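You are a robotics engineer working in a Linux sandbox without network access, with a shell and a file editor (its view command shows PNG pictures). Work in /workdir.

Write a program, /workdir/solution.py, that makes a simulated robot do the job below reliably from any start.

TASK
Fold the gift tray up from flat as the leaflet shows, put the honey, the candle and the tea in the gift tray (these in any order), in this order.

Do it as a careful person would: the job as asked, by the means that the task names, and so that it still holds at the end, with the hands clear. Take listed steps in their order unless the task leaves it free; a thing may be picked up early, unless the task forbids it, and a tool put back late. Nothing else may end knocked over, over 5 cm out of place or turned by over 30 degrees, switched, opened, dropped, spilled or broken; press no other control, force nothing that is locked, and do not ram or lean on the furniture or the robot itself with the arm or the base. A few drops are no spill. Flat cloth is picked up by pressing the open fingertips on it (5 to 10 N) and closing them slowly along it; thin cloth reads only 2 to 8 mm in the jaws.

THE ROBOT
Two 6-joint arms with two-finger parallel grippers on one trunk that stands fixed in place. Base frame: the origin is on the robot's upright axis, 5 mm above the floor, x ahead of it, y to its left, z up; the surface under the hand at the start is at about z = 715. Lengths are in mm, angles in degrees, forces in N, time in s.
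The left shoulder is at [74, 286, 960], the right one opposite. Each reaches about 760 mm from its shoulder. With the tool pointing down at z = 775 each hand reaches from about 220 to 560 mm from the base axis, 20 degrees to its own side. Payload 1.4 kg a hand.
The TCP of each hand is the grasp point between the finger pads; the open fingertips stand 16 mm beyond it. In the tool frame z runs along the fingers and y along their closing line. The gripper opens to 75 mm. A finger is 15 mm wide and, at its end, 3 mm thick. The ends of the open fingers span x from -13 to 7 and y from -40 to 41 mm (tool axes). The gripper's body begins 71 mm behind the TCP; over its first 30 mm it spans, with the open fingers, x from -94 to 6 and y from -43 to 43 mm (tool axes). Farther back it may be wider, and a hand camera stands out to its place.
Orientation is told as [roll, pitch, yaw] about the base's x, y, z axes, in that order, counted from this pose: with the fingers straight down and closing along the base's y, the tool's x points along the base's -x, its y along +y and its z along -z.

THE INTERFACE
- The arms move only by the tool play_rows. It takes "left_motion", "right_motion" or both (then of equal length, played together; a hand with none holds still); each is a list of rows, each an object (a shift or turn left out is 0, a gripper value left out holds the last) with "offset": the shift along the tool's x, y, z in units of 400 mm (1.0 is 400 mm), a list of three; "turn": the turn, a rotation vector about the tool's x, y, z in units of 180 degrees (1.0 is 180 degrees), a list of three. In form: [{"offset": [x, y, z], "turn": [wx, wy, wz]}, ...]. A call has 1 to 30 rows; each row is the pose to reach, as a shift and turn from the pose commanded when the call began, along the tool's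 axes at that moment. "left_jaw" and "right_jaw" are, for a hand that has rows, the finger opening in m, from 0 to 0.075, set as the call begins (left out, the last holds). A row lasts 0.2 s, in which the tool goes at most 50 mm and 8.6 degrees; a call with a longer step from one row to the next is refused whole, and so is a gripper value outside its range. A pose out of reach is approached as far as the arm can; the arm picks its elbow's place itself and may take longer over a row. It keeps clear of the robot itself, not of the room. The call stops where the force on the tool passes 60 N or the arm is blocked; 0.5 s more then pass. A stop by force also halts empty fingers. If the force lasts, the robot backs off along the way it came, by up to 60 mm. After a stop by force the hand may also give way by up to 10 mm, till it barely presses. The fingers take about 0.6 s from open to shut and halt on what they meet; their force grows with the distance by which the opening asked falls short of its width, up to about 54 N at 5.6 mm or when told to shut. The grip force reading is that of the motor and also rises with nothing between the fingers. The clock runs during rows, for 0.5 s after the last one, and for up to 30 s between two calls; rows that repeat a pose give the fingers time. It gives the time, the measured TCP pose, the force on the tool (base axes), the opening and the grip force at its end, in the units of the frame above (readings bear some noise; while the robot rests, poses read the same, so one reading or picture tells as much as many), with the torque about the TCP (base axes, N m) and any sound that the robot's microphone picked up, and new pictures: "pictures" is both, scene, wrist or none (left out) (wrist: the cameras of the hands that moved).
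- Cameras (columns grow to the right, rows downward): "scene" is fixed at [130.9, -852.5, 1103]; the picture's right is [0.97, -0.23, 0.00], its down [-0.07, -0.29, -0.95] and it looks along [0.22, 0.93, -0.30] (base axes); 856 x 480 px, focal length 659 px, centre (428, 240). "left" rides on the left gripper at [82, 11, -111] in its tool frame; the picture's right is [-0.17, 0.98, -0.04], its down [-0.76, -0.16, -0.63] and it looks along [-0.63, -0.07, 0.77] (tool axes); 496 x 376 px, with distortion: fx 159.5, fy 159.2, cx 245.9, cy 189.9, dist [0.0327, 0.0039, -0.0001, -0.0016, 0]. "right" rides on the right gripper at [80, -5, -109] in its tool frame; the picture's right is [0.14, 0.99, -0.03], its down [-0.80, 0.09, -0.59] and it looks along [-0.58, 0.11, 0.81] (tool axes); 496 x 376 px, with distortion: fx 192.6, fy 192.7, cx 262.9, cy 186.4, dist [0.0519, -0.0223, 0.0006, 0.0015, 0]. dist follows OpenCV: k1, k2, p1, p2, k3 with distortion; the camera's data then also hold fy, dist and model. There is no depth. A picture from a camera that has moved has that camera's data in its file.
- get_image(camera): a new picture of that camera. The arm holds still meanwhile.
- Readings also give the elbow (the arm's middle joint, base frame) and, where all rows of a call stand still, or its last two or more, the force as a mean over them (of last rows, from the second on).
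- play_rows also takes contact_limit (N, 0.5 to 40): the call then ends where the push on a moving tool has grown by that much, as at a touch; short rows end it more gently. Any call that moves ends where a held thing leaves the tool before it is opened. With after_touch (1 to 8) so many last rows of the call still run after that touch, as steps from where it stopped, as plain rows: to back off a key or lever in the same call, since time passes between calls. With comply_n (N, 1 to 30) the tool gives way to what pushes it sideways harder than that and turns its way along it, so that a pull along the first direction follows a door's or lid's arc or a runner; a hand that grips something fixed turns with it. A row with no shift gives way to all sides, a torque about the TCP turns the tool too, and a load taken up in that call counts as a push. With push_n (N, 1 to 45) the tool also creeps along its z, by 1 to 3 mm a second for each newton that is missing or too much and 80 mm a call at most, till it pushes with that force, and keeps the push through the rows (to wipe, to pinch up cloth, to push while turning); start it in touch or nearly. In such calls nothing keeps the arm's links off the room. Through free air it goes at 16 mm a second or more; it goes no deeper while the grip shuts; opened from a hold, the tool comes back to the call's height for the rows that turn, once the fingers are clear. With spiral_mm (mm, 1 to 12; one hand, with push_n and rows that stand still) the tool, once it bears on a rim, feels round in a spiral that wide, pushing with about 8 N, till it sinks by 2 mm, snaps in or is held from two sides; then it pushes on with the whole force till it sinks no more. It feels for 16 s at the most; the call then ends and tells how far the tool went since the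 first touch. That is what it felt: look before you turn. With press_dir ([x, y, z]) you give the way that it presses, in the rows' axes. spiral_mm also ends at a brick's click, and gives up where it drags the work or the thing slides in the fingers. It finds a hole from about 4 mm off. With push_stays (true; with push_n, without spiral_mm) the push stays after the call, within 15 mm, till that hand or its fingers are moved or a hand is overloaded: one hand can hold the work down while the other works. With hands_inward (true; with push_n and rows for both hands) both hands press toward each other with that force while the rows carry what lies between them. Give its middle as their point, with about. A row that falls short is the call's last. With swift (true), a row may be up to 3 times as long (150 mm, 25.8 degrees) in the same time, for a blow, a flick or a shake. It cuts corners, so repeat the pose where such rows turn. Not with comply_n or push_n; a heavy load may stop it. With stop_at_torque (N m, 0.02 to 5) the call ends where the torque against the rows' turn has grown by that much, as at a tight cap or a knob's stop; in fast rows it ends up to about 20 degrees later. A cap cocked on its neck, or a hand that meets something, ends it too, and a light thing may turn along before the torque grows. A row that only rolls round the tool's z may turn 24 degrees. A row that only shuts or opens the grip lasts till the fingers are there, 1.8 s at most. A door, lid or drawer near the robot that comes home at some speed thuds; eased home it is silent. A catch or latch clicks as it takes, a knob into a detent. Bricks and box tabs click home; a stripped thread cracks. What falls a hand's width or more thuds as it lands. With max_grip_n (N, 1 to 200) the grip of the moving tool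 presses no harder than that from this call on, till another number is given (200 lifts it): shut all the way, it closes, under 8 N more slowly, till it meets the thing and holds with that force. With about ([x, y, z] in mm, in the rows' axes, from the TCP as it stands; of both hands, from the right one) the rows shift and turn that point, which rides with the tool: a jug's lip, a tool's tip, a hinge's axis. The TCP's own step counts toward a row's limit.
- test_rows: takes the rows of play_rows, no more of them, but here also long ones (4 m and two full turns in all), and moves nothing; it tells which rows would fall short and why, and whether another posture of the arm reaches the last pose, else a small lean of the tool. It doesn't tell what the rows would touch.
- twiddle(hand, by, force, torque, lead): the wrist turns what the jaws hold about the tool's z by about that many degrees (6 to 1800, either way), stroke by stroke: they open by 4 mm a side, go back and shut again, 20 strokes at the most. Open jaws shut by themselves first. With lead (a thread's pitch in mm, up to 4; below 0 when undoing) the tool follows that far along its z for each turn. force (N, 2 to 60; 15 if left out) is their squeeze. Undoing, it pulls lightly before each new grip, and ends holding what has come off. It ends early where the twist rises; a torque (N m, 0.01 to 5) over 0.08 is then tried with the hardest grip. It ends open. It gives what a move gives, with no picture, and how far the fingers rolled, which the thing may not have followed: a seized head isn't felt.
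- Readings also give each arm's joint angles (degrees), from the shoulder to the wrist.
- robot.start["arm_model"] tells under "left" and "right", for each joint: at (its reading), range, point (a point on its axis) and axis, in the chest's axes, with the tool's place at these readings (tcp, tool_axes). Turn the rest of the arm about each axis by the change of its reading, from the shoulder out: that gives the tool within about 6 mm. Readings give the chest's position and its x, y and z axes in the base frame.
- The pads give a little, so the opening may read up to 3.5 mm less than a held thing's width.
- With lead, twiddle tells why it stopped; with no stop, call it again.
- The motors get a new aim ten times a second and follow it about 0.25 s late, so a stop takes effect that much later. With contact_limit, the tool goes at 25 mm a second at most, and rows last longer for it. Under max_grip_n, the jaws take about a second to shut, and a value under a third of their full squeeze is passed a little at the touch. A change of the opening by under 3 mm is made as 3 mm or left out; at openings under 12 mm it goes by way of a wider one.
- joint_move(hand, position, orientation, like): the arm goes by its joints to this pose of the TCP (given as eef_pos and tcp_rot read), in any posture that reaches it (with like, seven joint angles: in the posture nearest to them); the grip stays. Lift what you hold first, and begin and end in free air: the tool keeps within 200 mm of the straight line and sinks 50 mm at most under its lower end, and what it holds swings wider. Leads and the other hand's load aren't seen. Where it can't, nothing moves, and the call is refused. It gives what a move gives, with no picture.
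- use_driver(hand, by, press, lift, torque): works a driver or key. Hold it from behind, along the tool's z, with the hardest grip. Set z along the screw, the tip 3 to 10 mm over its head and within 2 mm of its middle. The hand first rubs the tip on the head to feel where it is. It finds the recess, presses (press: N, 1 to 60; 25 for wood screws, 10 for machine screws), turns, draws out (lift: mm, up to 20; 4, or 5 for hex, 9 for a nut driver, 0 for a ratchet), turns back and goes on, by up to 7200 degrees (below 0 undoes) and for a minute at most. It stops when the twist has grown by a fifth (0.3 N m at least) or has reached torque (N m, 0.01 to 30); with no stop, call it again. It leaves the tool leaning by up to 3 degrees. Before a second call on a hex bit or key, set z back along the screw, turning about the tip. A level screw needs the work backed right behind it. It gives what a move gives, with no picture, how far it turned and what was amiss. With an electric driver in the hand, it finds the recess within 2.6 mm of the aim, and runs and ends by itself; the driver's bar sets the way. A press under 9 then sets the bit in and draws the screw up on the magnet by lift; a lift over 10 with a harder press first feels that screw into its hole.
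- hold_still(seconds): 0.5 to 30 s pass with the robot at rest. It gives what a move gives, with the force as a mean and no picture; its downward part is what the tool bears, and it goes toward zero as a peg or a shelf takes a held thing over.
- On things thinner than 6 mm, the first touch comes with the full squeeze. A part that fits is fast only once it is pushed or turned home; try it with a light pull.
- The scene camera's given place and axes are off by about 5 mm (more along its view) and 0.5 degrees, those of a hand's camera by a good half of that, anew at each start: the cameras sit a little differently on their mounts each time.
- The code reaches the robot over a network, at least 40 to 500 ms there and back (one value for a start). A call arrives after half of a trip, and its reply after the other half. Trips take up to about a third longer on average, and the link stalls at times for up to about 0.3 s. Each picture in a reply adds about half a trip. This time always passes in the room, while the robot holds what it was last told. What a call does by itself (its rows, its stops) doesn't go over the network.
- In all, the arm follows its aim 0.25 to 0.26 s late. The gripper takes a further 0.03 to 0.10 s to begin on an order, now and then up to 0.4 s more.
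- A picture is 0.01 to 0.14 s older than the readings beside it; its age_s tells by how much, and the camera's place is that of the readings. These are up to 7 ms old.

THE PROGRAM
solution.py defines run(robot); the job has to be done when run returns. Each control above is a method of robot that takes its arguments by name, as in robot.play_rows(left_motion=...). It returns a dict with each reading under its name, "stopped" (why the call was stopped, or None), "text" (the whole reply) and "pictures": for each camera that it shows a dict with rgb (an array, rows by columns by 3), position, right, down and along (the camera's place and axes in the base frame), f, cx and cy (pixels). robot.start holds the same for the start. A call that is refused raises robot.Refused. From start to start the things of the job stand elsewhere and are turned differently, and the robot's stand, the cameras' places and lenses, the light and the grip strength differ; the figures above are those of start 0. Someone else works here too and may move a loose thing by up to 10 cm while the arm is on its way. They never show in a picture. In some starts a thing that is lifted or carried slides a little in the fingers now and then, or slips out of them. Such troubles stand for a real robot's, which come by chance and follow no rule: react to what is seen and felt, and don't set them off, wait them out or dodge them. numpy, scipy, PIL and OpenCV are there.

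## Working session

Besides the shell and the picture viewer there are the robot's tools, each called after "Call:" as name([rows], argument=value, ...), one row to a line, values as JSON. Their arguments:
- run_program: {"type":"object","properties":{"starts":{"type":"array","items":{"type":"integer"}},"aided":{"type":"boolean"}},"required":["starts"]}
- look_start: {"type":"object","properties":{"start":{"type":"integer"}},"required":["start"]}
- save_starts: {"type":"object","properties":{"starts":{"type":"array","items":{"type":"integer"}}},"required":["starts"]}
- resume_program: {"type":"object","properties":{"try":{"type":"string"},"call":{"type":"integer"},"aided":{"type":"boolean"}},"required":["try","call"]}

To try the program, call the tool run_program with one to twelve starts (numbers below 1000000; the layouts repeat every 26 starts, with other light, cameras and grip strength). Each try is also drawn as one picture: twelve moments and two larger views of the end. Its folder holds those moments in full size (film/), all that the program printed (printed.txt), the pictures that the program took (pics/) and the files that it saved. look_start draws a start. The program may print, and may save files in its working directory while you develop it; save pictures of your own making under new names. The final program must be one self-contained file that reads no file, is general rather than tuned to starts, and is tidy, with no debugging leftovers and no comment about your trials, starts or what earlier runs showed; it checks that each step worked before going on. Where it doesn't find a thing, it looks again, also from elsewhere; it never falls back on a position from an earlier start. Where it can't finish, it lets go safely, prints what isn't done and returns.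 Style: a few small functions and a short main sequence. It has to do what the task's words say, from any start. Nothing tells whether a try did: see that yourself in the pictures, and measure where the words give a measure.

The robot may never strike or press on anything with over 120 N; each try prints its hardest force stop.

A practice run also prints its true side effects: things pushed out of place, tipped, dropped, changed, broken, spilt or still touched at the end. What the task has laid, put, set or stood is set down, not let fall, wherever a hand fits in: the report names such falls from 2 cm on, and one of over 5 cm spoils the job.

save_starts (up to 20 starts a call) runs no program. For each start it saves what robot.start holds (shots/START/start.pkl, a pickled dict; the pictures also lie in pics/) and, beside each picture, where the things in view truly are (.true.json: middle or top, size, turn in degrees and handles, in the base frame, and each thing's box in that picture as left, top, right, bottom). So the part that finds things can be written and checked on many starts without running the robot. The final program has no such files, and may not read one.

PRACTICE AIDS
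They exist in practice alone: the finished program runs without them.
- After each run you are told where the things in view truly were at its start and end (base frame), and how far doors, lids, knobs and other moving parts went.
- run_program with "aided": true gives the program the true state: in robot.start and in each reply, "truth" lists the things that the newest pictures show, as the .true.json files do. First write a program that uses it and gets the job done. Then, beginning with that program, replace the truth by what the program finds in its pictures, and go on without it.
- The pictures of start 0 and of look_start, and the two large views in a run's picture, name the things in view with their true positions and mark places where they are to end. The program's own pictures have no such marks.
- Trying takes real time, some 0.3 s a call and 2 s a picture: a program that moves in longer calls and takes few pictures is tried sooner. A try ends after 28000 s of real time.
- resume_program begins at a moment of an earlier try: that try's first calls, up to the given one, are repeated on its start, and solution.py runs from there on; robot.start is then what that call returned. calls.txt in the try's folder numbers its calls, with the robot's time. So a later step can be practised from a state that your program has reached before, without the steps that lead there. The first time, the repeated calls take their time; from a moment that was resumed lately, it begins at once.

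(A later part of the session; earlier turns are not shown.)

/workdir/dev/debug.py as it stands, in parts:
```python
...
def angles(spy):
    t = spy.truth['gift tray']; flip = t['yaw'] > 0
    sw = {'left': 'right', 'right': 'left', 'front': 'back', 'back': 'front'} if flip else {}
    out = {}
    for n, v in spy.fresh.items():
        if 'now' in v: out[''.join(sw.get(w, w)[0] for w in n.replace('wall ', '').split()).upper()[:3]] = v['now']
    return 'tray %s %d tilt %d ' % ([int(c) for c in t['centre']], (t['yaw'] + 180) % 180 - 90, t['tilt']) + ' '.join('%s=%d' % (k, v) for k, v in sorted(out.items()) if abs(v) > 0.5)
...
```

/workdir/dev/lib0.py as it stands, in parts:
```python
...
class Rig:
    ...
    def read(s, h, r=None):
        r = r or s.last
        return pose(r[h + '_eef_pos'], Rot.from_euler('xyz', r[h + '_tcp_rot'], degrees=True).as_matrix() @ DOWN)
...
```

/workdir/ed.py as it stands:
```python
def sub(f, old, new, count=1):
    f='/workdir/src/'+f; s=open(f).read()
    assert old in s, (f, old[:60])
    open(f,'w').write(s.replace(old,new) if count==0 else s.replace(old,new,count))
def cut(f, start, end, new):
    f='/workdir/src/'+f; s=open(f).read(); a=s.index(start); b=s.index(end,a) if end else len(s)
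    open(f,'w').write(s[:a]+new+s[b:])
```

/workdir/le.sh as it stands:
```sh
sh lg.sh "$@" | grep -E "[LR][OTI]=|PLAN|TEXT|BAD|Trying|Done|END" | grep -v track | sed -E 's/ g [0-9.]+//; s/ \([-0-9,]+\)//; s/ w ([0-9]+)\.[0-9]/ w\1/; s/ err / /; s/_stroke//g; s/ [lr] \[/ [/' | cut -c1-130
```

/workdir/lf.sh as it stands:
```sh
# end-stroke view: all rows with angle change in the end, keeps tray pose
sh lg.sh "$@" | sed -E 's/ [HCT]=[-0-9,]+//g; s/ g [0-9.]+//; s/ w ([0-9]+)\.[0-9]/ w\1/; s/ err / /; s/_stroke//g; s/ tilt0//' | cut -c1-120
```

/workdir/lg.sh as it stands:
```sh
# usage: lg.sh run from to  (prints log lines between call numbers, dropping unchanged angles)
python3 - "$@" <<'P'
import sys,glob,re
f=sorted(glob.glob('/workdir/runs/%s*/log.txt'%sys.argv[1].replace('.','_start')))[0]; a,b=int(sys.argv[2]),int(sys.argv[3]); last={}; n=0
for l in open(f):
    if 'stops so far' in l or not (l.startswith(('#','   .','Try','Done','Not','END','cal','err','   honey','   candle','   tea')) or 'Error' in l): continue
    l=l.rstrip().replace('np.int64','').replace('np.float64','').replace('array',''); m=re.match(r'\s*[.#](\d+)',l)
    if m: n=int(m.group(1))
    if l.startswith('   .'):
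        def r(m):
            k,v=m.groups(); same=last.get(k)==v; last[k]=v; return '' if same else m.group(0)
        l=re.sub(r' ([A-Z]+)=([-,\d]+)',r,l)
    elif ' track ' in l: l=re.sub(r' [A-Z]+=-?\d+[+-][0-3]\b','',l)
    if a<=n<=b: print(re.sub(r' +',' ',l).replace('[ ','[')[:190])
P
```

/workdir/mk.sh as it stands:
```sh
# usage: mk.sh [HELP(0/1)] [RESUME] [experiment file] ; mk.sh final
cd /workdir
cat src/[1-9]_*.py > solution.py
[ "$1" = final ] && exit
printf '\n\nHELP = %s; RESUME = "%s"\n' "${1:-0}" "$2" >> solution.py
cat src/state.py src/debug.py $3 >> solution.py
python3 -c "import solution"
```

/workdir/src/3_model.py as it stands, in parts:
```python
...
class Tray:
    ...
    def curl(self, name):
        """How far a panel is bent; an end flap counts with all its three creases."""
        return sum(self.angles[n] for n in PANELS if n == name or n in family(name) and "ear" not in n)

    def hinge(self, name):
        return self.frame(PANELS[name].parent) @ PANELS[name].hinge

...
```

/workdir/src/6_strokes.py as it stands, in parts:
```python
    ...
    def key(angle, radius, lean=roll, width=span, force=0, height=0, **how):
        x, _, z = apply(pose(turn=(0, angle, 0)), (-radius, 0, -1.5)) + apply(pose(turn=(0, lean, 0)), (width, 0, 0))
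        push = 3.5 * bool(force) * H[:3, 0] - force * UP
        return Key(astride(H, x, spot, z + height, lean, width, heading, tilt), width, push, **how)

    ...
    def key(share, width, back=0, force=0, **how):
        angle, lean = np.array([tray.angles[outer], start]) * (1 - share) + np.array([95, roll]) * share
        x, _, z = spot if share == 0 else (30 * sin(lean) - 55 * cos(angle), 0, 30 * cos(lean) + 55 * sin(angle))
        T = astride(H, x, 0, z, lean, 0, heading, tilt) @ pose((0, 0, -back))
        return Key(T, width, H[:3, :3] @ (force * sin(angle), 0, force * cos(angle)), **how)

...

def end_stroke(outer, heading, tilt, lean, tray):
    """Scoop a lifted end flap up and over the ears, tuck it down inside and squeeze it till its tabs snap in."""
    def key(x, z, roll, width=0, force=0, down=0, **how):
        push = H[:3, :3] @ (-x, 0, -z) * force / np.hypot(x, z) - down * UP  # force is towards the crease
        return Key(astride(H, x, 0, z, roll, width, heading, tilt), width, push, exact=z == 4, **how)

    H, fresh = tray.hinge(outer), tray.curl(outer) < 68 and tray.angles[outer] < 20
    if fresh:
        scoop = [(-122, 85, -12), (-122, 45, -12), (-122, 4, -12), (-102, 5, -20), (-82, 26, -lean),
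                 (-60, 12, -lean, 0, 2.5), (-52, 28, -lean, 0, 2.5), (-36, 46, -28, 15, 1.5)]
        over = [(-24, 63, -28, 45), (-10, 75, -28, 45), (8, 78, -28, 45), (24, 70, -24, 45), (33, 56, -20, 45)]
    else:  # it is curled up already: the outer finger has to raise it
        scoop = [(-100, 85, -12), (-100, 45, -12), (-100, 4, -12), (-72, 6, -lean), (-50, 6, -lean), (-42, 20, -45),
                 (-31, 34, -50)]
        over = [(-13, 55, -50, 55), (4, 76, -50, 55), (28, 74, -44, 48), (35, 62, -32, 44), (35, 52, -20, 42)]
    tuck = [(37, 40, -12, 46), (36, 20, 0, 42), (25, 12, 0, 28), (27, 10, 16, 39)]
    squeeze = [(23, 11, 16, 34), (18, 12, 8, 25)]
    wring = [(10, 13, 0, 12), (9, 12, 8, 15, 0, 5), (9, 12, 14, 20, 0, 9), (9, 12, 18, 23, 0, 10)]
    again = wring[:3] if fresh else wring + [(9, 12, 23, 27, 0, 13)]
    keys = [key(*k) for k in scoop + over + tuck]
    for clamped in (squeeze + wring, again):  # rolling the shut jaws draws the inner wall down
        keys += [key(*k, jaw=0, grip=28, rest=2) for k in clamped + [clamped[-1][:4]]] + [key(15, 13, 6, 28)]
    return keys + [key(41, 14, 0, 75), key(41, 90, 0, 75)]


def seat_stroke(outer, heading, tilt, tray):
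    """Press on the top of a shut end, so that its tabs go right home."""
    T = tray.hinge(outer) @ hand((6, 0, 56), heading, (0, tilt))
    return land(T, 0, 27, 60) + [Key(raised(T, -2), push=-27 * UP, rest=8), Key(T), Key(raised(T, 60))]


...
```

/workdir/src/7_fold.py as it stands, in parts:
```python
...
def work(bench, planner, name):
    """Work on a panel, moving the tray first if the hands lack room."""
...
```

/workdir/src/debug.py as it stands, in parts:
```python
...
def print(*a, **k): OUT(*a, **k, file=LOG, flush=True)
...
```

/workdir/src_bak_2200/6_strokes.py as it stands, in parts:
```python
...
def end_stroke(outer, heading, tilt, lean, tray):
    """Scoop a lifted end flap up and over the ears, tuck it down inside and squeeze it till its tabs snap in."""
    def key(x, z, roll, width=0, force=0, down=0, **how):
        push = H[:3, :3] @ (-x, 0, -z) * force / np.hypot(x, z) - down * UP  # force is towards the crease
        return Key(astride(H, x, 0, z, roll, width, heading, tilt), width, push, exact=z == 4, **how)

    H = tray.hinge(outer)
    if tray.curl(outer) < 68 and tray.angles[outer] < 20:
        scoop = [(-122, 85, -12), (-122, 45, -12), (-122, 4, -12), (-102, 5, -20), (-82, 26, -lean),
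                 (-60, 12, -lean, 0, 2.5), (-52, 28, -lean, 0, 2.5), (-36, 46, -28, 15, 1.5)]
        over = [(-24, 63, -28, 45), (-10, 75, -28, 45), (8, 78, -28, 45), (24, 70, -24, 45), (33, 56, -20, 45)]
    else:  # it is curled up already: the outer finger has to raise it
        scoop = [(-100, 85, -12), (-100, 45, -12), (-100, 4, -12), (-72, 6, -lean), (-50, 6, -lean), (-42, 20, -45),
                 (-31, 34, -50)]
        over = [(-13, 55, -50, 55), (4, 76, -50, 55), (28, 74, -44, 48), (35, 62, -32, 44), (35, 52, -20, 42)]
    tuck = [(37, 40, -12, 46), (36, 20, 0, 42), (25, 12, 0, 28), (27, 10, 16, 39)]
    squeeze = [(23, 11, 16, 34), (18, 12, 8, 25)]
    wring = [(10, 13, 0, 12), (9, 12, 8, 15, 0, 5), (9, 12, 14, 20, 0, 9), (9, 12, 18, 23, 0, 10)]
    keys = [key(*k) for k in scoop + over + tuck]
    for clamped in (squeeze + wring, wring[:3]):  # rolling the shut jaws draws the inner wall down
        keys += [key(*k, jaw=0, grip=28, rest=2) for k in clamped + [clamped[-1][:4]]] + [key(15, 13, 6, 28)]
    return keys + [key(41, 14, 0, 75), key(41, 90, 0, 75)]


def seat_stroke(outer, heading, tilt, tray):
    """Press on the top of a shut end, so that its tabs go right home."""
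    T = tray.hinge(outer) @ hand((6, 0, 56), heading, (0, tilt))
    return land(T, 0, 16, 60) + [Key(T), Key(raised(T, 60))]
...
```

```bash
cd /workdir && cat > /tmp/e.py <<'EOF'
exec(open('/workdir/ed.py').read())
cut('6_strokes.py','    H, fresh = tray.hinge(outer)','def seat_stroke','''    H = tray.hinge(outer)
    if tray.curl(outer) < 68 and tray.angles[outer] < 20:
        scoop = [(-122, 85, -12), (-122, 45, -12), (-122, 4, -12), (-102, 5, -20), (-82, 26, -lean),
                 (-60, 12, -lean, 0, 2.5), (-52, 28, -lean, 0, 2.5), (-36, 46, -28, 15, 1.5)]
        over = [(-24, 63, -28, 45), (-10, 75, -28, 45), (8, 78, -28, 45), (24, 70, -24, 45), (33, 56, -20, 45)]
        tuck = [(37, 40, -12, 46), (36, 20, 0, 42), (25, 12, 0, 28), (27, 10, 16, 39)]
        squeeze = [(23, 11, 16, 34), (18, 12, 8, 25)]
    else:  # it is curled up already: the outer finger has to raise it
        scoop = [(-100, 85, -12), (-100, 45, -12), (-100, 4, -12), (-72, 6, -lean), (-50, 6, -lean), (-42, 20, -45),
                 (-31, 34, -50)]
        over = [(-13, 55, -50, 55), (4, 76, -50, 55), (28, 74, -44, 48), (35, 62, -32, 44), (35, 52, -25, 42)]
        tuck = [(35, 40, -25, 40), (33, 28, -25, 38)]
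        squeeze = draw
    keys = [key(*k) for k in scoop + over + tuck]
    for clamped, loose in ((squeeze + wring, [(33, 28, -25, 38)]), (draw + wring, [])):  # rolling the shut jaws draws the inner wall down
        keys += [key(*k, jaw=0, grip=GRIP, rest=2) for k in clamped + [clamped[-1][:4]]]
        keys += [key(*k) for k in [(15, 13, 6, 28)] + loose]
    return keys + [key(41, 14, 0, 75), key(41, 90, 0, 75)]


''')
sub('6_strokes.py','''    H = tray.hinge(outer)
    if tray.curl(outer) < 68 and''','''    H = tray.hinge(outer)
    draw = [(25, 24, -25, 27), (20, 19, -16, 21, 0, 8), (15, 15, -8, 16, 0, 8)]
    wring = [(10, 13, 0, 12, 0, 5), (9, 12, 8, 15, 0, 5), (9, 12, 14, 20, 0, 9), (9, 12, 18, 23, 0, 10)]
    if tray.curl(outer) < 68 and''')
sub('6_strokes.py','def end_stroke','GRIP = 28\n\n\ndef end_stroke')
EOF
python3 /tmp/e.py; cat > dev/exp_again.py <<'EOF'
def experiment(b):
    outer = 'right outer' if b.tray.curl('right outer') > 10 and b.tray.angles['right outer'] < 72 else 'left outer'
    try: work(b, plan_end, outer)
    except Setback as e: print('Trying', e)
EOF
sh mk.sh 0 102_start41/s601 dev/exp_again.py; ls runs/102_start41/s*.pkl runs/102_start37/s[3-6]*.pkl | sed 's/.*\///' | tr '\n' ' '
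```

```text
s362.pkl s387.pkl s479.pkl s503.pkl s570.pkl s59.pkl s638.pkl s678.pkl s1004.pkl s1053.pkl s114.pkl s134.pkl s152.pkl s170.pkl s212.pkl s242.pkl s266.pkl s275.pkl s299.pkl s360.pkl s380.pkl s43.pkl s443.pkl s466.pkl s533.pkl s601.pkl s63.pkl s639.pkl s708.pkl s747.pkl s785.pkl s81.pkl s824.pkl s874.pkl s925.pkl s964.pkl 
```

Call:
resume_program(try="102_start41", call=601, aided=true)

```text
start 41: the program ran to its end; ended at 1238 s after 37 calls; force stops 1, the hardest at 60 N; side effects: gift left side is still touched; gift left inner is still touched; picture: runs/103_start41/film.png
truly, at the start (base frame, mm): gift tray middle [394.0, 14.0, 712.0], turned 54.0 degrees; honey middle [486.0, 307.0, 742.0], turned 12.0 degrees; gift tray inside top [391.0, 17.0, 714.0], turned 54.0 degrees; candle middle [384.0, -331.0, 744.0], turned 59.0 degrees; tea middle [428.0, -244.0, 746.0], turned 23.0 degrees; gift tray back wall middle [319.0, 69.0, 712.0], turned to 0.0 degrees (shut 90.0, open 0.0); gift tray right back ear middle [396.0, 173.0, 712.0], turned to 0.0 degrees (shut 90.0, open 0.0); gift tray right outer wall middle [471.0, 119.0, 712.0], turned to 0.0 degrees (shut 90.0, open 0.0); gift tray left back ear middle [243.0, -36.0, 712.0], turned to 0.0 degrees (shut 90.0, open 0.0); gift tray right wall top middle [488.0, 143.0, 712.0], turned to 0.0 degrees (shut 90.0, open 0.0); gift tray left outer wall middle [317.0, -91.0, 712.0], turned to 0.0 degrees (shut 90.0, open 0.0); gift tray left inner wall middle [282.0, -138.0, 712.0], turned to 0.0 degrees (shut 90.0, open 0.0); gift tray right inner wall middle [506.0, 167.0, 712.0], turned to 0.0 degrees (shut 90.0, open 0.0); gift tray left wall top middle [299.0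, -115.0, 712.0], turned to 0.0 degrees (shut 90.0, open 0.0); gift tray front wall middle [469.0, -41.0, 712.0], turned to 0.0 degrees (shut 90.0, open 0.0); gift tray left front ear middle [391.0, -144.0, 712.0], turned to 0.0 degrees (shut 90.0, open 0.0)
truly, at the end (base frame, mm): gift tray middle [359.0, 78.0, 713.0], turned 88.0 degrees; honey middle [486.0, 307.0, 742.0], turned 12.0 degrees; gift tray inside top [355.0, 79.0, 715.0], turned 88.0 degrees; candle middle [384.0, -331.0, 744.0], turned 59.0 degrees; tea middle [428.0, -244.0, 746.0], turned 23.0 degrees; gift tray left inner wall middle [356.0, -18.0, 745.0], turned to 119.7 degrees (shut 90.0, open 0.0); gift tray left outer wall middle [356.0, -24.0, 741.0], turned to 90.5 degrees (shut 90.0, open 0.0); gift tray left wall top middle [356.0, -21.0, 769.0], turned to 59.8 degrees (shut 90.0, open 0.0); gift tray left back ear middle [319.0, -20.0, 739.0], turned to 90.0 degrees (shut 90.0, open 0.0); gift tray left front ear middle [393.0, -23.0, 740.0], turned to 90.0 degrees (shut 90.0, open 0.0); gift tray right inner wall middle [363.0, 175.0, 740.0], turned to 96.9 degrees (shut 90.0, open 0.0); gift tray right outer wall middle [363.0, 182.0, 739.0], turned to 89.5 degrees (shut 90.0, open 0.0); gift tray right back ear middle [326.0, 180.0, 737.0], turned to 89.6 degrees (shut 90.0, open 0.0); gift tray right wall top middle [363.0, 179.0, 766.0], turned to 82.2 degrees (shut 90.0, open 0.0); gift tray right front ear middle [400.0, 177.0, 738.0], turned to 89.6 degrees (shut 90.0, open 0.0); gift tray back wall middle [293.0, 81.0, 740.0], turned to 90.6 degrees (shut 90.0, open 0.0)
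truly, parts that move: gift tray back wall turns from 90 (shut) to 0 (open) degrees: 0 at the start, 0 to 154.6 on the way, 90.6 at the end; gift tray right back ear turns from 90 (shut) to 0 (open) degrees: 0 at the start, -58.3 to 151.2 on the way, 89.6 at the end; gift tray right outer wall turns from 90 (shut) to 0 (open) degrees: 0 at the start, 0 to 90.5 on the way, 89.5 at the end; gift tray left back ear turns from 90 (shut) to 0 (open) degrees: 0 at the start, -55.5 to 153 on the way, 90 at the end; gift tray right wall top turns from 90 (shut) to 0 (open) degrees: 0 at the start, 0 to 93.3 on the way, 82.2 at the end; gift tray left outer wall turns from 90 (shut) to 0 (open) degrees: 0 at the start, 0 to 90.6 on the way, 90.5 at the end; gift tray left inner wall turns from 90 (shut) to 0 (open) degrees: 0 at the start, 0 to 138.7 on the way, 119.7 at the end; gift tray right inner wall turns from 90 (shut) to 0 (open) degrees: 0 at the start, -0.3 to 111.7 on the way, 96.9 at the end
Trying stopped in row 3 (left hand): the force on the tool passed its limit at 60 N (the readings are from after the stop); the commanded pose is now
END calls 638 time 1237.9 cpu 1
```

```bash
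cd /workdir && sh le.sh 103.41 601 700 | sed -E 's/ [HCT]=[-0-9,]+//g' | cut -c1-110
```

```text
#601 t1178 PLAN 1.0 l hold [] + 0.9 r end ['right outer', -90, 0, 28]
 .602 [0 -203 86] [0 0 -1] F [3 2 -1] w0 FW=90 BW=89 LFE=89 LBE=89 LO=89 LT=82 LI=96 RFE=87 RBE=86 RO=52 RT=33
 .614 [-2 -137 33] [-2 -3 -3] F [2 1 -2] w55 RFE=88 RBE=88 RO=72
 .615 [2 -117 58] [2 0 2] F [0 0 -2] w55 RFE=87 RBE=86 RO=52
 .616 [0 -95 59] [0 -2 0] F [-1 -1 -2] w48 RFE=89 RBE=88 RO=78
 .617 [0 -90 51] [0 -3 0] F [-3 -3 1] w44 RBE=89 RO=82
 .618 [0 -92 43] [0 -4 -1] F [-3 -3 2] w41 RBE=88 RO=78
 .619 [-1 -91 34] [0 -5 1] F [-1 -3 4] w39 RFE=88 RO=77 RT=27 RI=96
#620 TEXT stopped in row 2 (right hand): the held thing left the tool; the commanded pose is now the measured 
 .621 [0 -89 25] [0 -1 4] F [-3 -3 3] w37 RFE=89 RBE=89 RO=83 RT=34 RI=100
 .622 [1 -94 20] [1 -4 0] F [0 2 5] w20 RO=89 RT=40 RI=120
 .623 [2 -94 21] [2 -1 3] F [0 -1 13] w15 RO=90 RT=45 RI=124
 .624 [2 -96 20] [2 0 4] F [0 -2 12] w11 RFE=90 RBE=90 RT=50
 .625 [2 -98 18] [2 1 3] F [-2 -2 7] w8 RFE=89 RBE=89 RT=57 RI=121
 .626 [2 -99 18] [2 3 4] F [-1 -5 9] w10 RFE=90 RBE=90 RT=59 RI=120
 .627 [3 -100 19] [3 4 3] F [-3 -8 12] w13 RT=60 RI=119
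 .628 [2 -102 19] [2 4 2] F [-2 -7 13] w16 RI=118
 .629 [1 -103 22] [1 2 5] F [2 -3 0] w15 RT=59 RI=119
 .630 [-1 -99 17] [-1 3 1] F [4 3 -1] w28 RFE=89 RBE=89 RO=88 RT=46 RI=111
 .631 [-3 -92 20] [-3 -4 -1] F [3 2 0] w38 RO=84 RT=41 RI=96
 .632 [-3 -97 17] [-3 -6 -3] F [2 1 0] w21 RO=89 RI=120
 .633 [-4 -98 18] [-4 -5 1] F [-2 -1 12] w15 RO=90 RT=45 RI=125
 .634 [-4 -100 17] [-4 -4 1] F [0 0 12] w10 RFE=90 RBE=90 RT=52 RI=124
 .635 [-4 -101 15] [-4 -2 1] F [-3 -4 7] w8 RFE=89 RBE=89 RT=58 RI=121
 .636 [0 -99 16] [0 3 2] F [-2 -7 7] w10 RFE=90 RBE=90 RT=59 RI=120
 .637 [3 -99 16] [3 5 0] F [0 -7 11] w13 RT=60 RI=119
#638 TEXT stopped in row 3 (left hand): the force on the tool passed its limit at 60 N (the readings are from 
 .638 [2 -98 16] [0 0 0] F [3 1 3] w14 RT=59
Trying stopped in row 3 (left hand): the force on the tool passed its limit at 60 N (the readings are from aft
END calls 638 time 1237.9 cpu 1
```

```bash
cd /workdir && wc -l src/*.py && cat src/6_strokes.py
```

```text
   85 src/1_geometry.py
  238 src/2_arm.py
  139 src/3_model.py
  266 src/4_vision.py
  151 src/5_bench.py
  145 src/5_look.py
  330 src/6_strokes.py
  164 src/7_fold.py
  149 src/8_pack.py
   20 src/9_main.py
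   76 src/debug.py
   34 src/state.py
 1797 total
# ---------------------------------------------------------------- strokes

def astride(H, x, y, z, roll, width, heading, tilt):
    """The hand closing across the crease H, its inner fingertip at (x, y, z), rolled inwards about the crease."""
    return H @ pose((x, y, z), (0, roll, 0)) @ hand((-width / 2, 0, abs(tilt) / 10), heading, (0, tilt))


def land(T, width, force, height=90, aside=(0, 0, 0)):
    """Come down on T, from a little aside, and bear on it."""
    above = pose(aside) @ T
    return [Key(raised(above, height), width), Key(raised(above, 40), width, rest=0, speed=80),
            Key(raised(above, 9), width, rest=0, speed=80), Key(raised(T, 7), width, exact=True),
            Key(raised(T, -2), width, speed=25), Key(raised(T, -2), width, -4 * UP),
            Key(raised(T, -2), width, -force * UP, rest=2)]


def hold_stroke(spot, tray):
    """Bear on the base at one end and brace it against the hand that works at the other."""
    keys = land(tray.T @ spot, 0, 32)
    return keys + [Key(keys[-1].T, 0, keys[-1].push[:3] - 3 * np.sign(spot[1, 3]) * tray.T[:3, 1])]


def drag_stroke(route, spot, heading, tilt, tray):
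    """Bear on the base and drag the tray along the route; this shifts it but cannot turn it."""
    grip, way = hand((0, spot, 3), heading, (tilt, 0)), (route[-1] - tray.T)[:3, 3]
    slide = [Key(T @ grip, 0, 1.8 * way / norm(way) - 7 * UP, rest=0) for T in route]
    return land(tray.T @ grip, 0, 6) + slide + [Key(slide[-1].T, rest=3), Key(raised(slide[-1].T, 90), speed=100)]


def wall_stroke(name, spot, heading, tilt, roll, tray):
    """Pin the base with one finger, press the wall's edge with the other and roll the wall up with the hand.

    A flat wall needs a firm grip; the base is then pinned close to the crease, which catches the finger if it slides.
    """
    H, angle, length = tray.hinge(name), tray.angles[name], 53.5
    out, up, flat = length * cos(angle), length * sin(angle), angle < 10
    inset, force = 2.5 if flat else min(50, 72 - out), 32
    shut = dict(jaw=max(13, inset * cos(roll) + 3 - inset * sin(roll) * np.tan(np.radians(75 - roll))),
                grip=34 if flat else 12)

    def at(a, width, z=-0.5):
        return astride(H, inset, spot, z, a, width, heading, tilt)

    def pinned(a, width, share=1, **how):
        """share moves the load from the outer finger (-1) to the inner one (1)."""
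        moment = force * width * cos(a) / 2 - np.interp(width, (20, 70), (250, 60))
        return Key(at(a, width), width, np.r_[-force * UP, H[:3, 1] * share * moment], speed=18, **how)

    def span(a):
        rise = np.clip((up + inset * sin(a)) / length, 0, 0.75)
        return min(out + inset, length * np.sqrt(1 - rise ** 2) + inset * cos(a))

    if flat:
        keys = land(at(-3, 63, 1.5), 63, force, 80) + [pinned(-3, 54, -0.2)]
    else:
        keys = land(at(-3, 75, 1.5), 75, force, 80, H[:3, 0] * min(0, 62 - out - inset))
    keys += [pinned(-3, span(0), 0.7, rest=3, **shut), pinned(1, span(0), rest=3 * flat, **shut)]
    keys += [pinned(a, span(a), rest=8 * (a == roll), **shut) for a in range(8, roll + 1, 8)]
    keys += [Key(at(a, 75), 75, -10 * UP, rest=a == 0) for a in (roll, roll / 2, 0)]
    return keys + [Key(keys[-1].T, 75), Key(raised(keys[-1].T, 80), 75, speed=100)]


def crease_stroke(name, spot, heading, tilt, roll, tray):
    """Press a wall far over with one finger, till the other meets the base, so that it springs back to upright."""
    H, span = tray.hinge(name), 13.5 / sin(roll)

    def key(angle, radius, lean=roll, width=span, force=0, height=0, **how):
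        x, _, z = apply(pose(turn=(0, angle, 0)), (-radius, 0, -1.5)) + apply(pose(turn=(0, lean, 0)), (width, 0, 0))
        push = 3.5 * bool(force) * H[:3, 0] - force * UP
        return Key(astride(H, x, spot, z + height, lean, width, heading, tilt), width, push, **how)

    come = [key(40, 50, 0, 65, height=58), key(40, 50, 0, 65), key(80, 35, 12)]
    press = [key(105, 36, force=1), key(118, 39, force=4), key(130, 40, force=8), key(142, 40, force=15),
             key(155, 40, force=32, rest=20, speed=18), key(150, 40, force=8), key(120, 38)]
    return come + press + come[::-1]


def grip_stroke(name, route, spot, heading, tilt, tray):
    """Take a standing wall by its faces and move the tray along the route with it."""
    def at(T, angle, radius=37):
        wall = T @ PANELS[name].hinge @ pose(turn=(0, angle, 0))
        return wall @ pose((-radius, spot, 0), (0, -90, 0)) @ hand((0, 0, 0), heading, (0, tilt))

    angle, shut = min(90, tray.angles[name] + 5), dict(jaw=0, grip=18)
    first, last = at(tray.T, angle), at(route[-1], angle)
    keys = [Key(at(tray.T, angle, 100), 45), Key(first, 45, exact=True), Key(first, 3, rest=3, **shut)]
    keys += [Key(at(T, angle), 3, rest=0, **shut) for T in route] + [Key(last, 3, **shut)]
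    return keys + [Key(last, 50), Key(raised(last, -8), 30), Key(raised(last, 32), 30), Key(raised(last, 32), rest=2)]


def ear_stroke(name, heading, swivel, lean, tray):
    """Sweep an ear far round its crease with the shut fingers, so that it springs back to square."""
    H, angle, up = tray.hinge(name), tray.angles[name], np.sign(PANELS[name].corners[0, 1])
    low = fingers(0)[fingers(0)[:, 2] > -30]

    def at(a, off=0):
        s = (a + 25) / 181
        T = tray.T @ hand((0, 0, 0), heading + up * swivel * s, lean + 12 * s * (H[:3, 2] @ tray.T[:3, :2]))
        E = H @ pose(turn=(0, a, 0))
        bulge = (low[:, :3] @ T[:3, :3].T @ E[:3, 2] + low[:, 3]).max()
        T[:3, 3] = apply(E, (-48, up * np.interp(a, (0, 65, 90, 150), (12, 26, 24, 14)), -1.5 - off - bulge))
        return T

    keys = [Key(raised(at(angle, 10), 70)), Key(at(angle, 10))]
    keys += [Key(at(a), rest=10 * (a == 156)) for a in np.linspace(angle, 156, 9)]
    return keys + [Key(at(115), rest=0), Key(at(78)), Key(raised(at(78), 65))]


def nudge_stroke(outer, spot, heading, tilt, roll, tray):
    """Slide the shut fingers along the table against the far edge of a flat end flap and curl it up by friction."""
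    H, flat = tray.hinge(outer), tray.bent(dict.fromkeys(family(outer), 0))

    def at(a, off=0, z=0):
        E = flat.bent(dict(zip(family(outer), a * np.array([0.2, 0.4, 0.4])))).frame(family(outer)[-1])
        edge = apply(inv(H) @ E, (-52.2 - off, 0, 0))
        return astride(H, edge[0], spot, edge[2] + z, min(roll, 24 - a / 2.5), 5, heading, tilt)

    def push(a):
        """Hard and flat at first, so that the edge does not slip off the finger."""
        return (H @ pose(turn=(0, a * min(1, a / 36), 0)))[:3, :3] @ (max(8, 14 - a / 6), 0, 0.8 + a / 30)

    keys = [Key(at(0, 7, 90)), Key(at(0, 7, 45), rest=0), Key(at(0, 7, 6), exact=True),
            Key(at(0, 7, -2), push=-3 * UP, speed=25), Key(at(0, 0, -2), push=H[:3, :3] @ (13, 0, -3), rest=2)]
    keys += [Key(at(a), push=push(a), rest=7 * (a == 84), speed=25 if a < 30 else 40) for a in range(12, 85, 12)]
    return keys + [Key(at(84, 25)), Key(at(0, 30, 110), rest=3)]


def hoist_stroke(outer, heading, tilt, roll, tray):
    """Take the upright far half of an end flap by its faces and draw the near half up with it."""
    H, start = tray.hinge(outer), np.clip(tray.curl(outer) - 90, -25, roll)
    spot = apply(inv(H) @ tray.frame(family(outer)[-1]), (-26, 0, 0))

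    def key(share, width, back=0, force=0, **how):
        angle, lean = np.array([tray.angles[outer], start]) * (1 - share) + np.array([95, roll]) * share
        x, _, z = spot if share == 0 else (30 * sin(lean) - 55 * cos(angle), 0, 30 * cos(lean) + 55 * sin(angle))
        T = astride(H, x, 0, z, lean, 0, heading, tilt) @ pose((0, 0, -back))
        return Key(T, width, H[:3, :3] @ (force * sin(angle), 0, force * cos(angle)), **how)

    keys = [key(0, 45, 60), key(0, 45, exact=True), key(0, 3, rest=3, jaw=0, grip=18)]
    keys += [key(share, 3, 0, 3, rest=8 * (share == 1), jaw=0, grip=18) for share in (0.2, 0.4, 0.6, 0.8, 1)]
    return keys + [key(0.55, 3, jaw=0, grip=18), key(0.55, 45), key(0.55, 45, 45)]


def prop_stroke(name, spot, heading, tilt, tray):
    """Pin the base with one finger and with the other draw a wall that has come to lean outwards back to upright."""
    def at(width, force=0, height=0, **how):
        T = astride(tray.hinge(name), 18, spot, 1.5 + height, 9, width, heading, tilt)
        return Key(T, width, -force * UP, **how)

    keys = land(at(62).T, 62, 10, 80) + [at(width, 10, -2) for width in (52, 42, 34)]
    return keys + [at(25, 10, -2, jaw=22, grip=4, rest=3), at(36, 10, -2), at(36), at(50, height=10), at(50, height=80)]


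GRIP = 28


def end_stroke(outer, heading, tilt, lean, tray):
    """Scoop a lifted end flap up and over the ears, tuck it down inside and squeeze it till its tabs snap in."""
    def key(x, z, roll, width=0, force=0, down=0, **how):
        push = H[:3, :3] @ (-x, 0, -z) * force / np.hypot(x, z) - down * UP  # force is towards the crease
        return Key(astride(H, x, 0, z, roll, width, heading, tilt), width, push, exact=z == 4, **how)

    H = tray.hinge(outer)
    draw = [(25, 24, -25, 27), (20, 19, -16, 21, 0, 8), (15, 15, -8, 16, 0, 8)]
    wring = [(10, 13, 0, 12, 0, 5), (9, 12, 8, 15, 0, 5), (9, 12, 14, 20, 0, 9), (9, 12, 18, 23, 0, 10)]
    if tray.curl(outer) < 68 and tray.angles[outer] < 20:
        scoop = [(-122, 85, -12), (-122, 45, -12), (-122, 4, -12), (-102, 5, -20), (-82, 26, -lean),
                 (-60, 12, -lean, 0, 2.5), (-52, 28, -lean, 0, 2.5), (-36, 46, -28, 15, 1.5)]
        over = [(-24, 63, -28, 45), (-10, 75, -28, 45), (8, 78, -28, 45), (24, 70, -24, 45), (33, 56, -20, 45)]
        tuck = [(37, 40, -12, 46), (36, 20, 0, 42), (25, 12, 0, 28), (27, 10, 16, 39)]
        squeeze = [(23, 11, 16, 34), (18, 12, 8, 25)]
    else:  # it is curled up already: the outer finger has to raise it
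        scoop = [(-100, 85, -12), (-100, 45, -12), (-100, 4, -12), (-72, 6, -lean), (-50, 6, -lean), (-42, 20, -45),
                 (-31, 34, -50)]
        over = [(-13, 55, -50, 55), (4, 76, -50, 55), (28, 74, -44, 48), (35, 62, -32, 44), (35, 52, -25, 42)]
        tuck = [(35, 40, -25, 40), (33, 28, -25, 38)]
        squeeze = draw
    keys = [key(*k) for k in scoop + over + tuck]
    for clamped, loose in ((squeeze + wring, [(33, 28, -25, 38)]), (draw + wring, [])):  # rolling the shut jaws draws the inner wall down
        keys += [key(*k, jaw=0, grip=GRIP, rest=2) for k in clamped + [clamped[-1][:4]]]
        keys += [key(*k) for k in [(15, 13, 6, 28)] + loose]
    return keys + [key(41, 14, 0, 75), key(41, 90, 0, 75)]


def seat_stroke(outer, heading, tilt, tray):
    """Press on the top of a shut end, so that its tabs go right home."""
    T = tray.hinge(outer) @ hand((6, 0, 56), heading, (0, tilt))
    return land(T, 0, 27, 60) + [Key(raised(T, -2), push=-27 * UP, rest=8), Key(T), Key(raised(T, 60))]


# ---------------------------------------------------------------- plans: lists of (clearance, arm, stroke)

TILTS = (0, 10, -10, 20, -20)
SPOTS = (0, 35, -35, 70, -70)


def plan_wall(bench, name, tray):
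    variants = product(bench.arms, SPOTS, (90, -90), TILTS[:1 if tray.angles[name] < 5 else 5], (40, 32))
    options = [(abs(spot) / 600 + abs(tilt) / 50 - roll / 30, arm,
                partial(wall_stroke, name, spot, heading, tilt, roll)) for arm, spot, heading, tilt, roll in variants]
    return [bench.choose(options, tray, family(name))]


def with_holder(bench, arm, options, tray, skip, swing=()):
    """Have the other arm hold the base down at its own end, clear of the working arm and of the balls in swing."""
    holder = bench.other(arm)
    places = product(((0, 0), (0, -12), (20, -24), (-25, 0)), ((62, 0), (62, 12), (55, 24)), range(-90, 61, 30))
    spots = [hand((x, y * holder.side, 3 + np.hypot(back, lean) / 7), heading * holder.side, (back, lean * holder.side))
             for (x, back), (y, lean), heading in places]
    holds = [(2 * norm(T[:2, 2]) + abs(apply(T, (-22, 0, -55))[0]) / 80 - 0.6 * holder.bears_on(tray.T @ T),
              holder, partial(hold_stroke, T)) for T in spots]
    spot = min(spots, key=lambda T: apply(T, (-45, 0, -180)) @ (0.3, -holder.side, 0))  # the one most out of the way
    for _ in range(2):
        job = bench.choose(options, tray, skip, holder.balls(tray.T @ spot, 0))
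        swept = [arm.balls(key.T, key.width) for key in job[2](tray)]
        hold = bench.choose(holds, tray, (), np.vstack([*swept, *swing]))
        spot = hold[2].args[0]
        if job[0] > 0.7:
            break
    return [hold, job]


def plan_crease(bench, name, tray):
    def plan(arm):
        own = arm.side * PANELS[name].hinge[1, 1]
        options = [(spot / 300 + abs(tilt) / 50 - roll / 60, arm,
                    partial(crease_stroke, name, own * spot, heading, tilt, roll))
                   for spot, heading, tilt, roll in product((45, 65, 85), (90, -90), TILTS, (22, 16))]
        return with_holder(bench, arm, options, tray, family(name), swing)

    edge = np.linspace((-53.5, -100, 0), (-53.5, 100, 0), 21)
    swing = [(*p, -8) for a in range(95, 156, 12) for p in apply(tray.bent({name: a}).frame(name), edge)]
    return max(map(plan, bench.arms), key=ease)


def plan_ear(bench, name, tray):
    end, wall, _ = name.split()
    arm, sense = bench.arms[end == "right"], np.sign(PANELS[name].corners[0, 1])
    leans = [(0, 0)] + [(size, way) for size in (12, 24) for way in range(0, 360, 45)]
    options = []
    for heading, swivel, (size, way) in product(arm.side * np.arange(0, 136, 15), (0, 45), leans):
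        angles = np.array([0, 30, 156, 156])
        askew = heading + sense * (swivel * angles / 156 - angles) - (0 if wall == "front" else 180)
        leading = np.maximum(0, cos(askew) - 0.15).sum()  # the fingers' sloping side should trail
        options.append((size / 100 + swivel / 600 + leading / 4, arm,
                        partial(ear_stroke, name, heading, swivel, size * np.array([cos(way), sin(way)]))))
    return with_holder(bench, arm, options, tray, [name])


def plan_nudge(bench, outer, tray):
    arm = bench.arms["right" in outer]
    options = [(abs(spot) / 200 + abs(tilt) / 25 - roll / 20, arm,
                partial(nudge_stroke, outer, spot, heading, tilt, roll))
               for spot, heading, tilt, roll in product((0, 10, -10), (90, -90), TILTS, (8, 0))]
    return with_holder(bench, arm, options, tray, family(outer))


def plan_hoist(bench, outer, tray):
    arm = bench.arms["right" in outer]
    options = [(abs(tilt) / 50 - roll / 60, arm, partial(hoist_stroke, outer, heading, tilt, roll))
               for heading, tilt, roll in product((90, -90), TILTS, (20, 10, 0))]
    return with_holder(bench, arm, options, tray, family(outer))


def plan_prop(bench, name, tray):
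    options = [(abs(tilt) / 50 + abs(spot) / 300, arm, partial(prop_stroke, name, spot, heading, tilt))
               for arm, spot, heading, tilt in product(bench.arms, SPOTS[:3], (90, -90), TILTS)]
    return [bench.choose(options, tray, [name])]


def plan_end(bench, outer, tray):
    arm = bench.arms["right" in outer]
    options = [(abs(tilt) / 50 - lean / 40, arm, partial(end_stroke, outer, heading, tilt, lean))
               for heading, tilt, lean in product((90, -90), TILTS, (42, 35, 28))]
    return with_holder(bench, arm, options, tray, [name for name in PANELS if arm.name in name])


def plan_seat(bench, outer, tray):
    options = [(abs(tilt) / 50 + abs(turn) / 100, arm, partial(seat_stroke, outer, heading + turn, tilt))
               for arm, heading, turn, tilt in product(bench.arms, (0, 180), (0, 25, -25), TILTS[:3])]
    return [bench.choose(options, tray, PANELS)]


def plan_move(bench, route, tray):
    """Move the tray by a standing wall, or else by dragging it."""
    if tray.standing():
        options = [(abs(spot) / 600 + abs(tilt) / 70, arm, partial(grip_stroke, wall, route, spot, heading, tilt))
                   for wall, arm, spot, heading, tilt in product(tray.standing(), bench.arms, SPOTS, (90, -90), TILTS)]
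        return [bench.choose(options, tray, PANELS)]
    options = [(abs(spot) / 200 + abs(tilt) / 60, arm, partial(drag_stroke, route, spot, heading, tilt))
               for arm, spot, heading, tilt in product(bench.arms, (0, 40, -40), range(-90, 91, 30), (0, -15, -30))]
    return [bench.choose(options, tray)]


def ease(plan):
    return min(clearance for clearance, _, _ in plan)


def awkwardness(T):
    """How far a pose of the tray is from the one that both arms reach best."""
    return norm(((T[0, 3] - 385) / 40, T[1, 3] / 150, bearing(T[:3, 0]) / 14))


def routes(bench):
    """Ways to unlike poses on which the tray touches nothing and stays on the table, the handiest first."""
    tray = bench.tray
    rim, body = (apply(inv(tray.T), tray.rim(names)) for names in (PANELS, WALLS))

    def room(T):
        balls = np.c_[apply(T, rim * (1, 1, 0.4)), np.zeros(len(rim))]
        on_table = (apply(T, body) @ bench.brink[:3]).min() + bench.brink[3]
        return np.array([thing.gap(balls) for thing in bench.things.values()] + [on_table + 18])

    moves = sorted(product((-15, 0, 15), (-20, 0, 20), (-6, 0, 6) if tray.standing() else (0,)), key=np.count_nonzero)
    found, seen = [((0, 0, 0), [tray.T], np.minimum(room(tray.T) - 2, 18))], {(0, 0, 0)}
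    for (x, y, a), route, needed in found:
        for cell in [(x + dx, y + dy, a + da) for dx, dy, da in moves]:
            if cell not in seen and abs(cell[0]) <= 135 and abs(cell[1]) <= 180 and abs(cell[2]) <= 54:
                seen.add(cell)
                T = pose((*cell[:2], 0)) @ tray.T @ pose(turn=(0, 0, cell[2]))
                gaps = room(T)
                if (gaps >= needed).all():
                    found.append((cell, route + [T], np.maximum(needed, np.minimum(gaps - 4, 12))))
    given = []
    for cell, route, _ in sorted(found, key=lambda f: awkwardness(f[1][-1]) + norm(f[0][:2]) / 150):
        if all((np.abs(np.subtract(cell, other)) > (20, 25, 7)).any() for other in given):
            given.append(cell)
            yield route
```

```bash
cd /workdir && cat src/7_fold.py && cat mk.sh && cat dev/exp_again.py
```

```text
# ---------------------------------------------------------------- folding

def make(bench, arm, stroke):
    """Go to a stroke's start, look at the tray from there and make the stroke."""
    planned = bench.tray.T
    bench.release(arm)
    bench.travel(arm, stroke(bench.tray)[0])
    track(bench, arm)
    if steps(planned, bench.tray.T, 22, 7) > 1:
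        raise Setback("the tray has moved")
    keys = stroke(bench.tray)
    bench.failed.append((arm, stroke))
    arm.follow(keys)
    bench.failed.pop()
    for _ in range(3):
        if arm.width > 1 and not keys[-1].width:  # the card clings to a pad: set it down again
            arm.follow(keys[-5:])


def perform(bench, plan, worked=None):
    """Carry out a plan, the other hand holding the tray or at rest, and look at the result."""
    if ease(plan) < 0:
        raise Setback("there is no room for the hands")
    _, arm, stroke = plan[-1]
    other, bench.unseen, before = bench.other(arm), (arm, worked), bench.tray.curl(worked)
    if len(plan) == 1:
        bench.park(other)
    elif not other.bears_on(plan[0][2](bench.tray)[-1].T):
        bench.park(arm)
        make(bench, other, plan[0][2])
    make(bench, arm, stroke)
    (track if stroke.func in (nudge_stroke, prop_stroke, seat_stroke) else inspect)(bench, arm, worked)
    bench.unseen = None
    if worked and bench.tray.curl(worked) < before + 4:
        bench.failed.append((arm, stroke))


def take_stock(bench):
    """Free the hands after a stop, and see what a stroke that broke off has done."""
    bench.recover()
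    if bench.unseen:
        (arm, worked), bench.unseen = bench.unseen, None
        bench.park(arm)
        bench.park(bench.other(arm))
        inspect(bench, arm, worked)


def centre(bench):
    """Move the tray to where both arms reach it best."""
    for route in islice(routes(bench), 4):
        if awkwardness(route[-1]) < awkwardness(bench.tray.T) - 0.6:
            plan = plan_move(bench, route, bench.tray)
            if ease(plan) > 0.2:
                return perform(bench, plan)


def plan_room(bench, planner, now):
    """A move of the tray after which a plan comes out with more ease than now, or None."""
    best, choice = max(0, now + 0.15), None
    for route in islice(routes(bench), 80 if now < 0 else 25):
        score = ease(planner(bench.tray.moved(route[-1])))
        if score > best:
            move = plan_move(bench, route, bench.tray)
            if ease(move) > 0:
                best, choice = score, move
        if best > 0.55:
            break
    return choice


def work(bench, planner, name):
    """Work on a panel, moving the tray first if the hands lack room."""
    planner = partial(planner, bench, name)
    plan = planner(bench.tray)
    move = plan_room(bench, planner, ease(plan)) if ease(plan) < TIGHT else None
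    if move:
        perform(bench, move)
        plan = planner(bench.tray)
    perform(bench, plan, name)


def repeat(bench, step, done, tries, what):
    """Do step until done() tells that it has worked."""
    for _ in range(tries):
        try:
            take_stock(bench)
            if done():
                return
            step()
        except (Setback, bench.robot.Refused) as trouble:
            print("Trying again to %s: %s" % (what, trouble))
    if not done():
        raise GivenUp(what)


def attempt(bench, step, *args):
    """Try a step that helps, but that the job can do without."""
    for _ in range(2):
        with suppress(Setback, bench.robot.Refused):
            take_stock(bench)
            return step(bench, *args)


def fold(bench, planner, name, wanted, least, tries):
    """Work on a panel till it stays at the angle wanted; with each try a little less will do, down to least."""
    demands = iter(np.linspace(wanted, least, tries + 1))
    repeat(bench, partial(work, bench, planner, name), lambda: bench.tray.angles[name] >= next(demands), tries,
           "fold the " + name)


def open_ends(bench):
    """An end is shut once its two tabs have clicked and it stays upright."""
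    for outer, tabs in bench.tabs.items():
        if bench.tray.angles[outer] < 72:
            bench.tabs[outer] = 0
        elif tabs >= 2:
            bench.tray = bench.tray.bent({name: 90 for name in PANELS if name.startswith(outer.split()[0])})
    return [outer for outer, tabs in bench.tabs.items() if tabs < 2]


def close_end(bench, turns):
    """Lift an end flap and roll it over. The ends take turns, since a shut end holds the walls up for the other."""
    def lifted():
        return bench.tray.rim(family(outer))[:, 2].max() > bench.tray.T[2, 3] + 17

    outer = next(outer for outer in turns if outer in open_ends(bench))
    for wall in WALLS if len(open_ends(bench)) == 2 else ():  # the ears of a leaning wall stand in the flap's way
        plan = plan_prop(bench, wall, bench.tray)
        if ease(plan) > 0:
            perform(bench, plan)
    if not lifted():
        work(bench, plan_nudge, outer)
    if bench.tray.angles[outer] < 15 and bench.tray.curl(outer) > 68:
        work(bench, plan_hoist, outer)
    if lifted():
        clicks = sum(arm.clicks for arm in bench.arms)
        try:
            work(bench, plan_end, outer)
            bench.tabs[outer] += 0.7  # staying upright after three strokes counts as much as the two clicks
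        finally:
            bench.tabs[outer] += sum(arm.clicks for arm in bench.arms) - clicks


def seat_end(bench, outer):
    perform(bench, plan_seat(bench, outer, bench.tray))


def fold_tray(bench):
    """As the leaflet shows: the long walls up, their ears in, each end flap up, over and down into its slots."""
    for wall in sorted(WALLS, key=lambda wall: -ease(plan_wall(bench, wall, bench.tray))):
        fold(bench, plan_wall, wall, 56, 52, 12)
        attempt(bench, centre)
    for wall in WALLS:
        fold(bench, plan_crease, wall, 87, 78, 5)
    for ear in (name for name in PANELS if "ear" in name):
        fold(bench, plan_ear, ear, 70, 60, 5)
    turns = cycle(list(bench.tabs))
    repeat(bench, partial(close_end, bench, turns), lambda: not open_ends(bench), 14, "close both ends")
    bench.tray = bench.tray.bent(dict.fromkeys(PANELS, 90))
    attempt(bench, centre)
    for outer in bench.tabs:
        attempt(bench, seat_end, outer)


# usage: mk.sh [HELP(0/1)] [RESUME] [experiment file] ; mk.sh final
cd /workdir
cat src/[1-9]_*.py > solution.py
[ "$1" = final ] && exit
printf '\n\nHELP = %s; RESUME = "%s"\n' "${1:-0}" "$2" >> solution.py
cat src/state.py src/debug.py $3 >> solution.py
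python3 -c "import solution"
def experiment(b):
    outer = 'right outer' if b.tray.curl('right outer') > 10 and b.tray.angles['right outer'] < 72 else 'left outer'
    try: work(b, plan_end, outer)
    except Setback as e: print('Trying', e)
```

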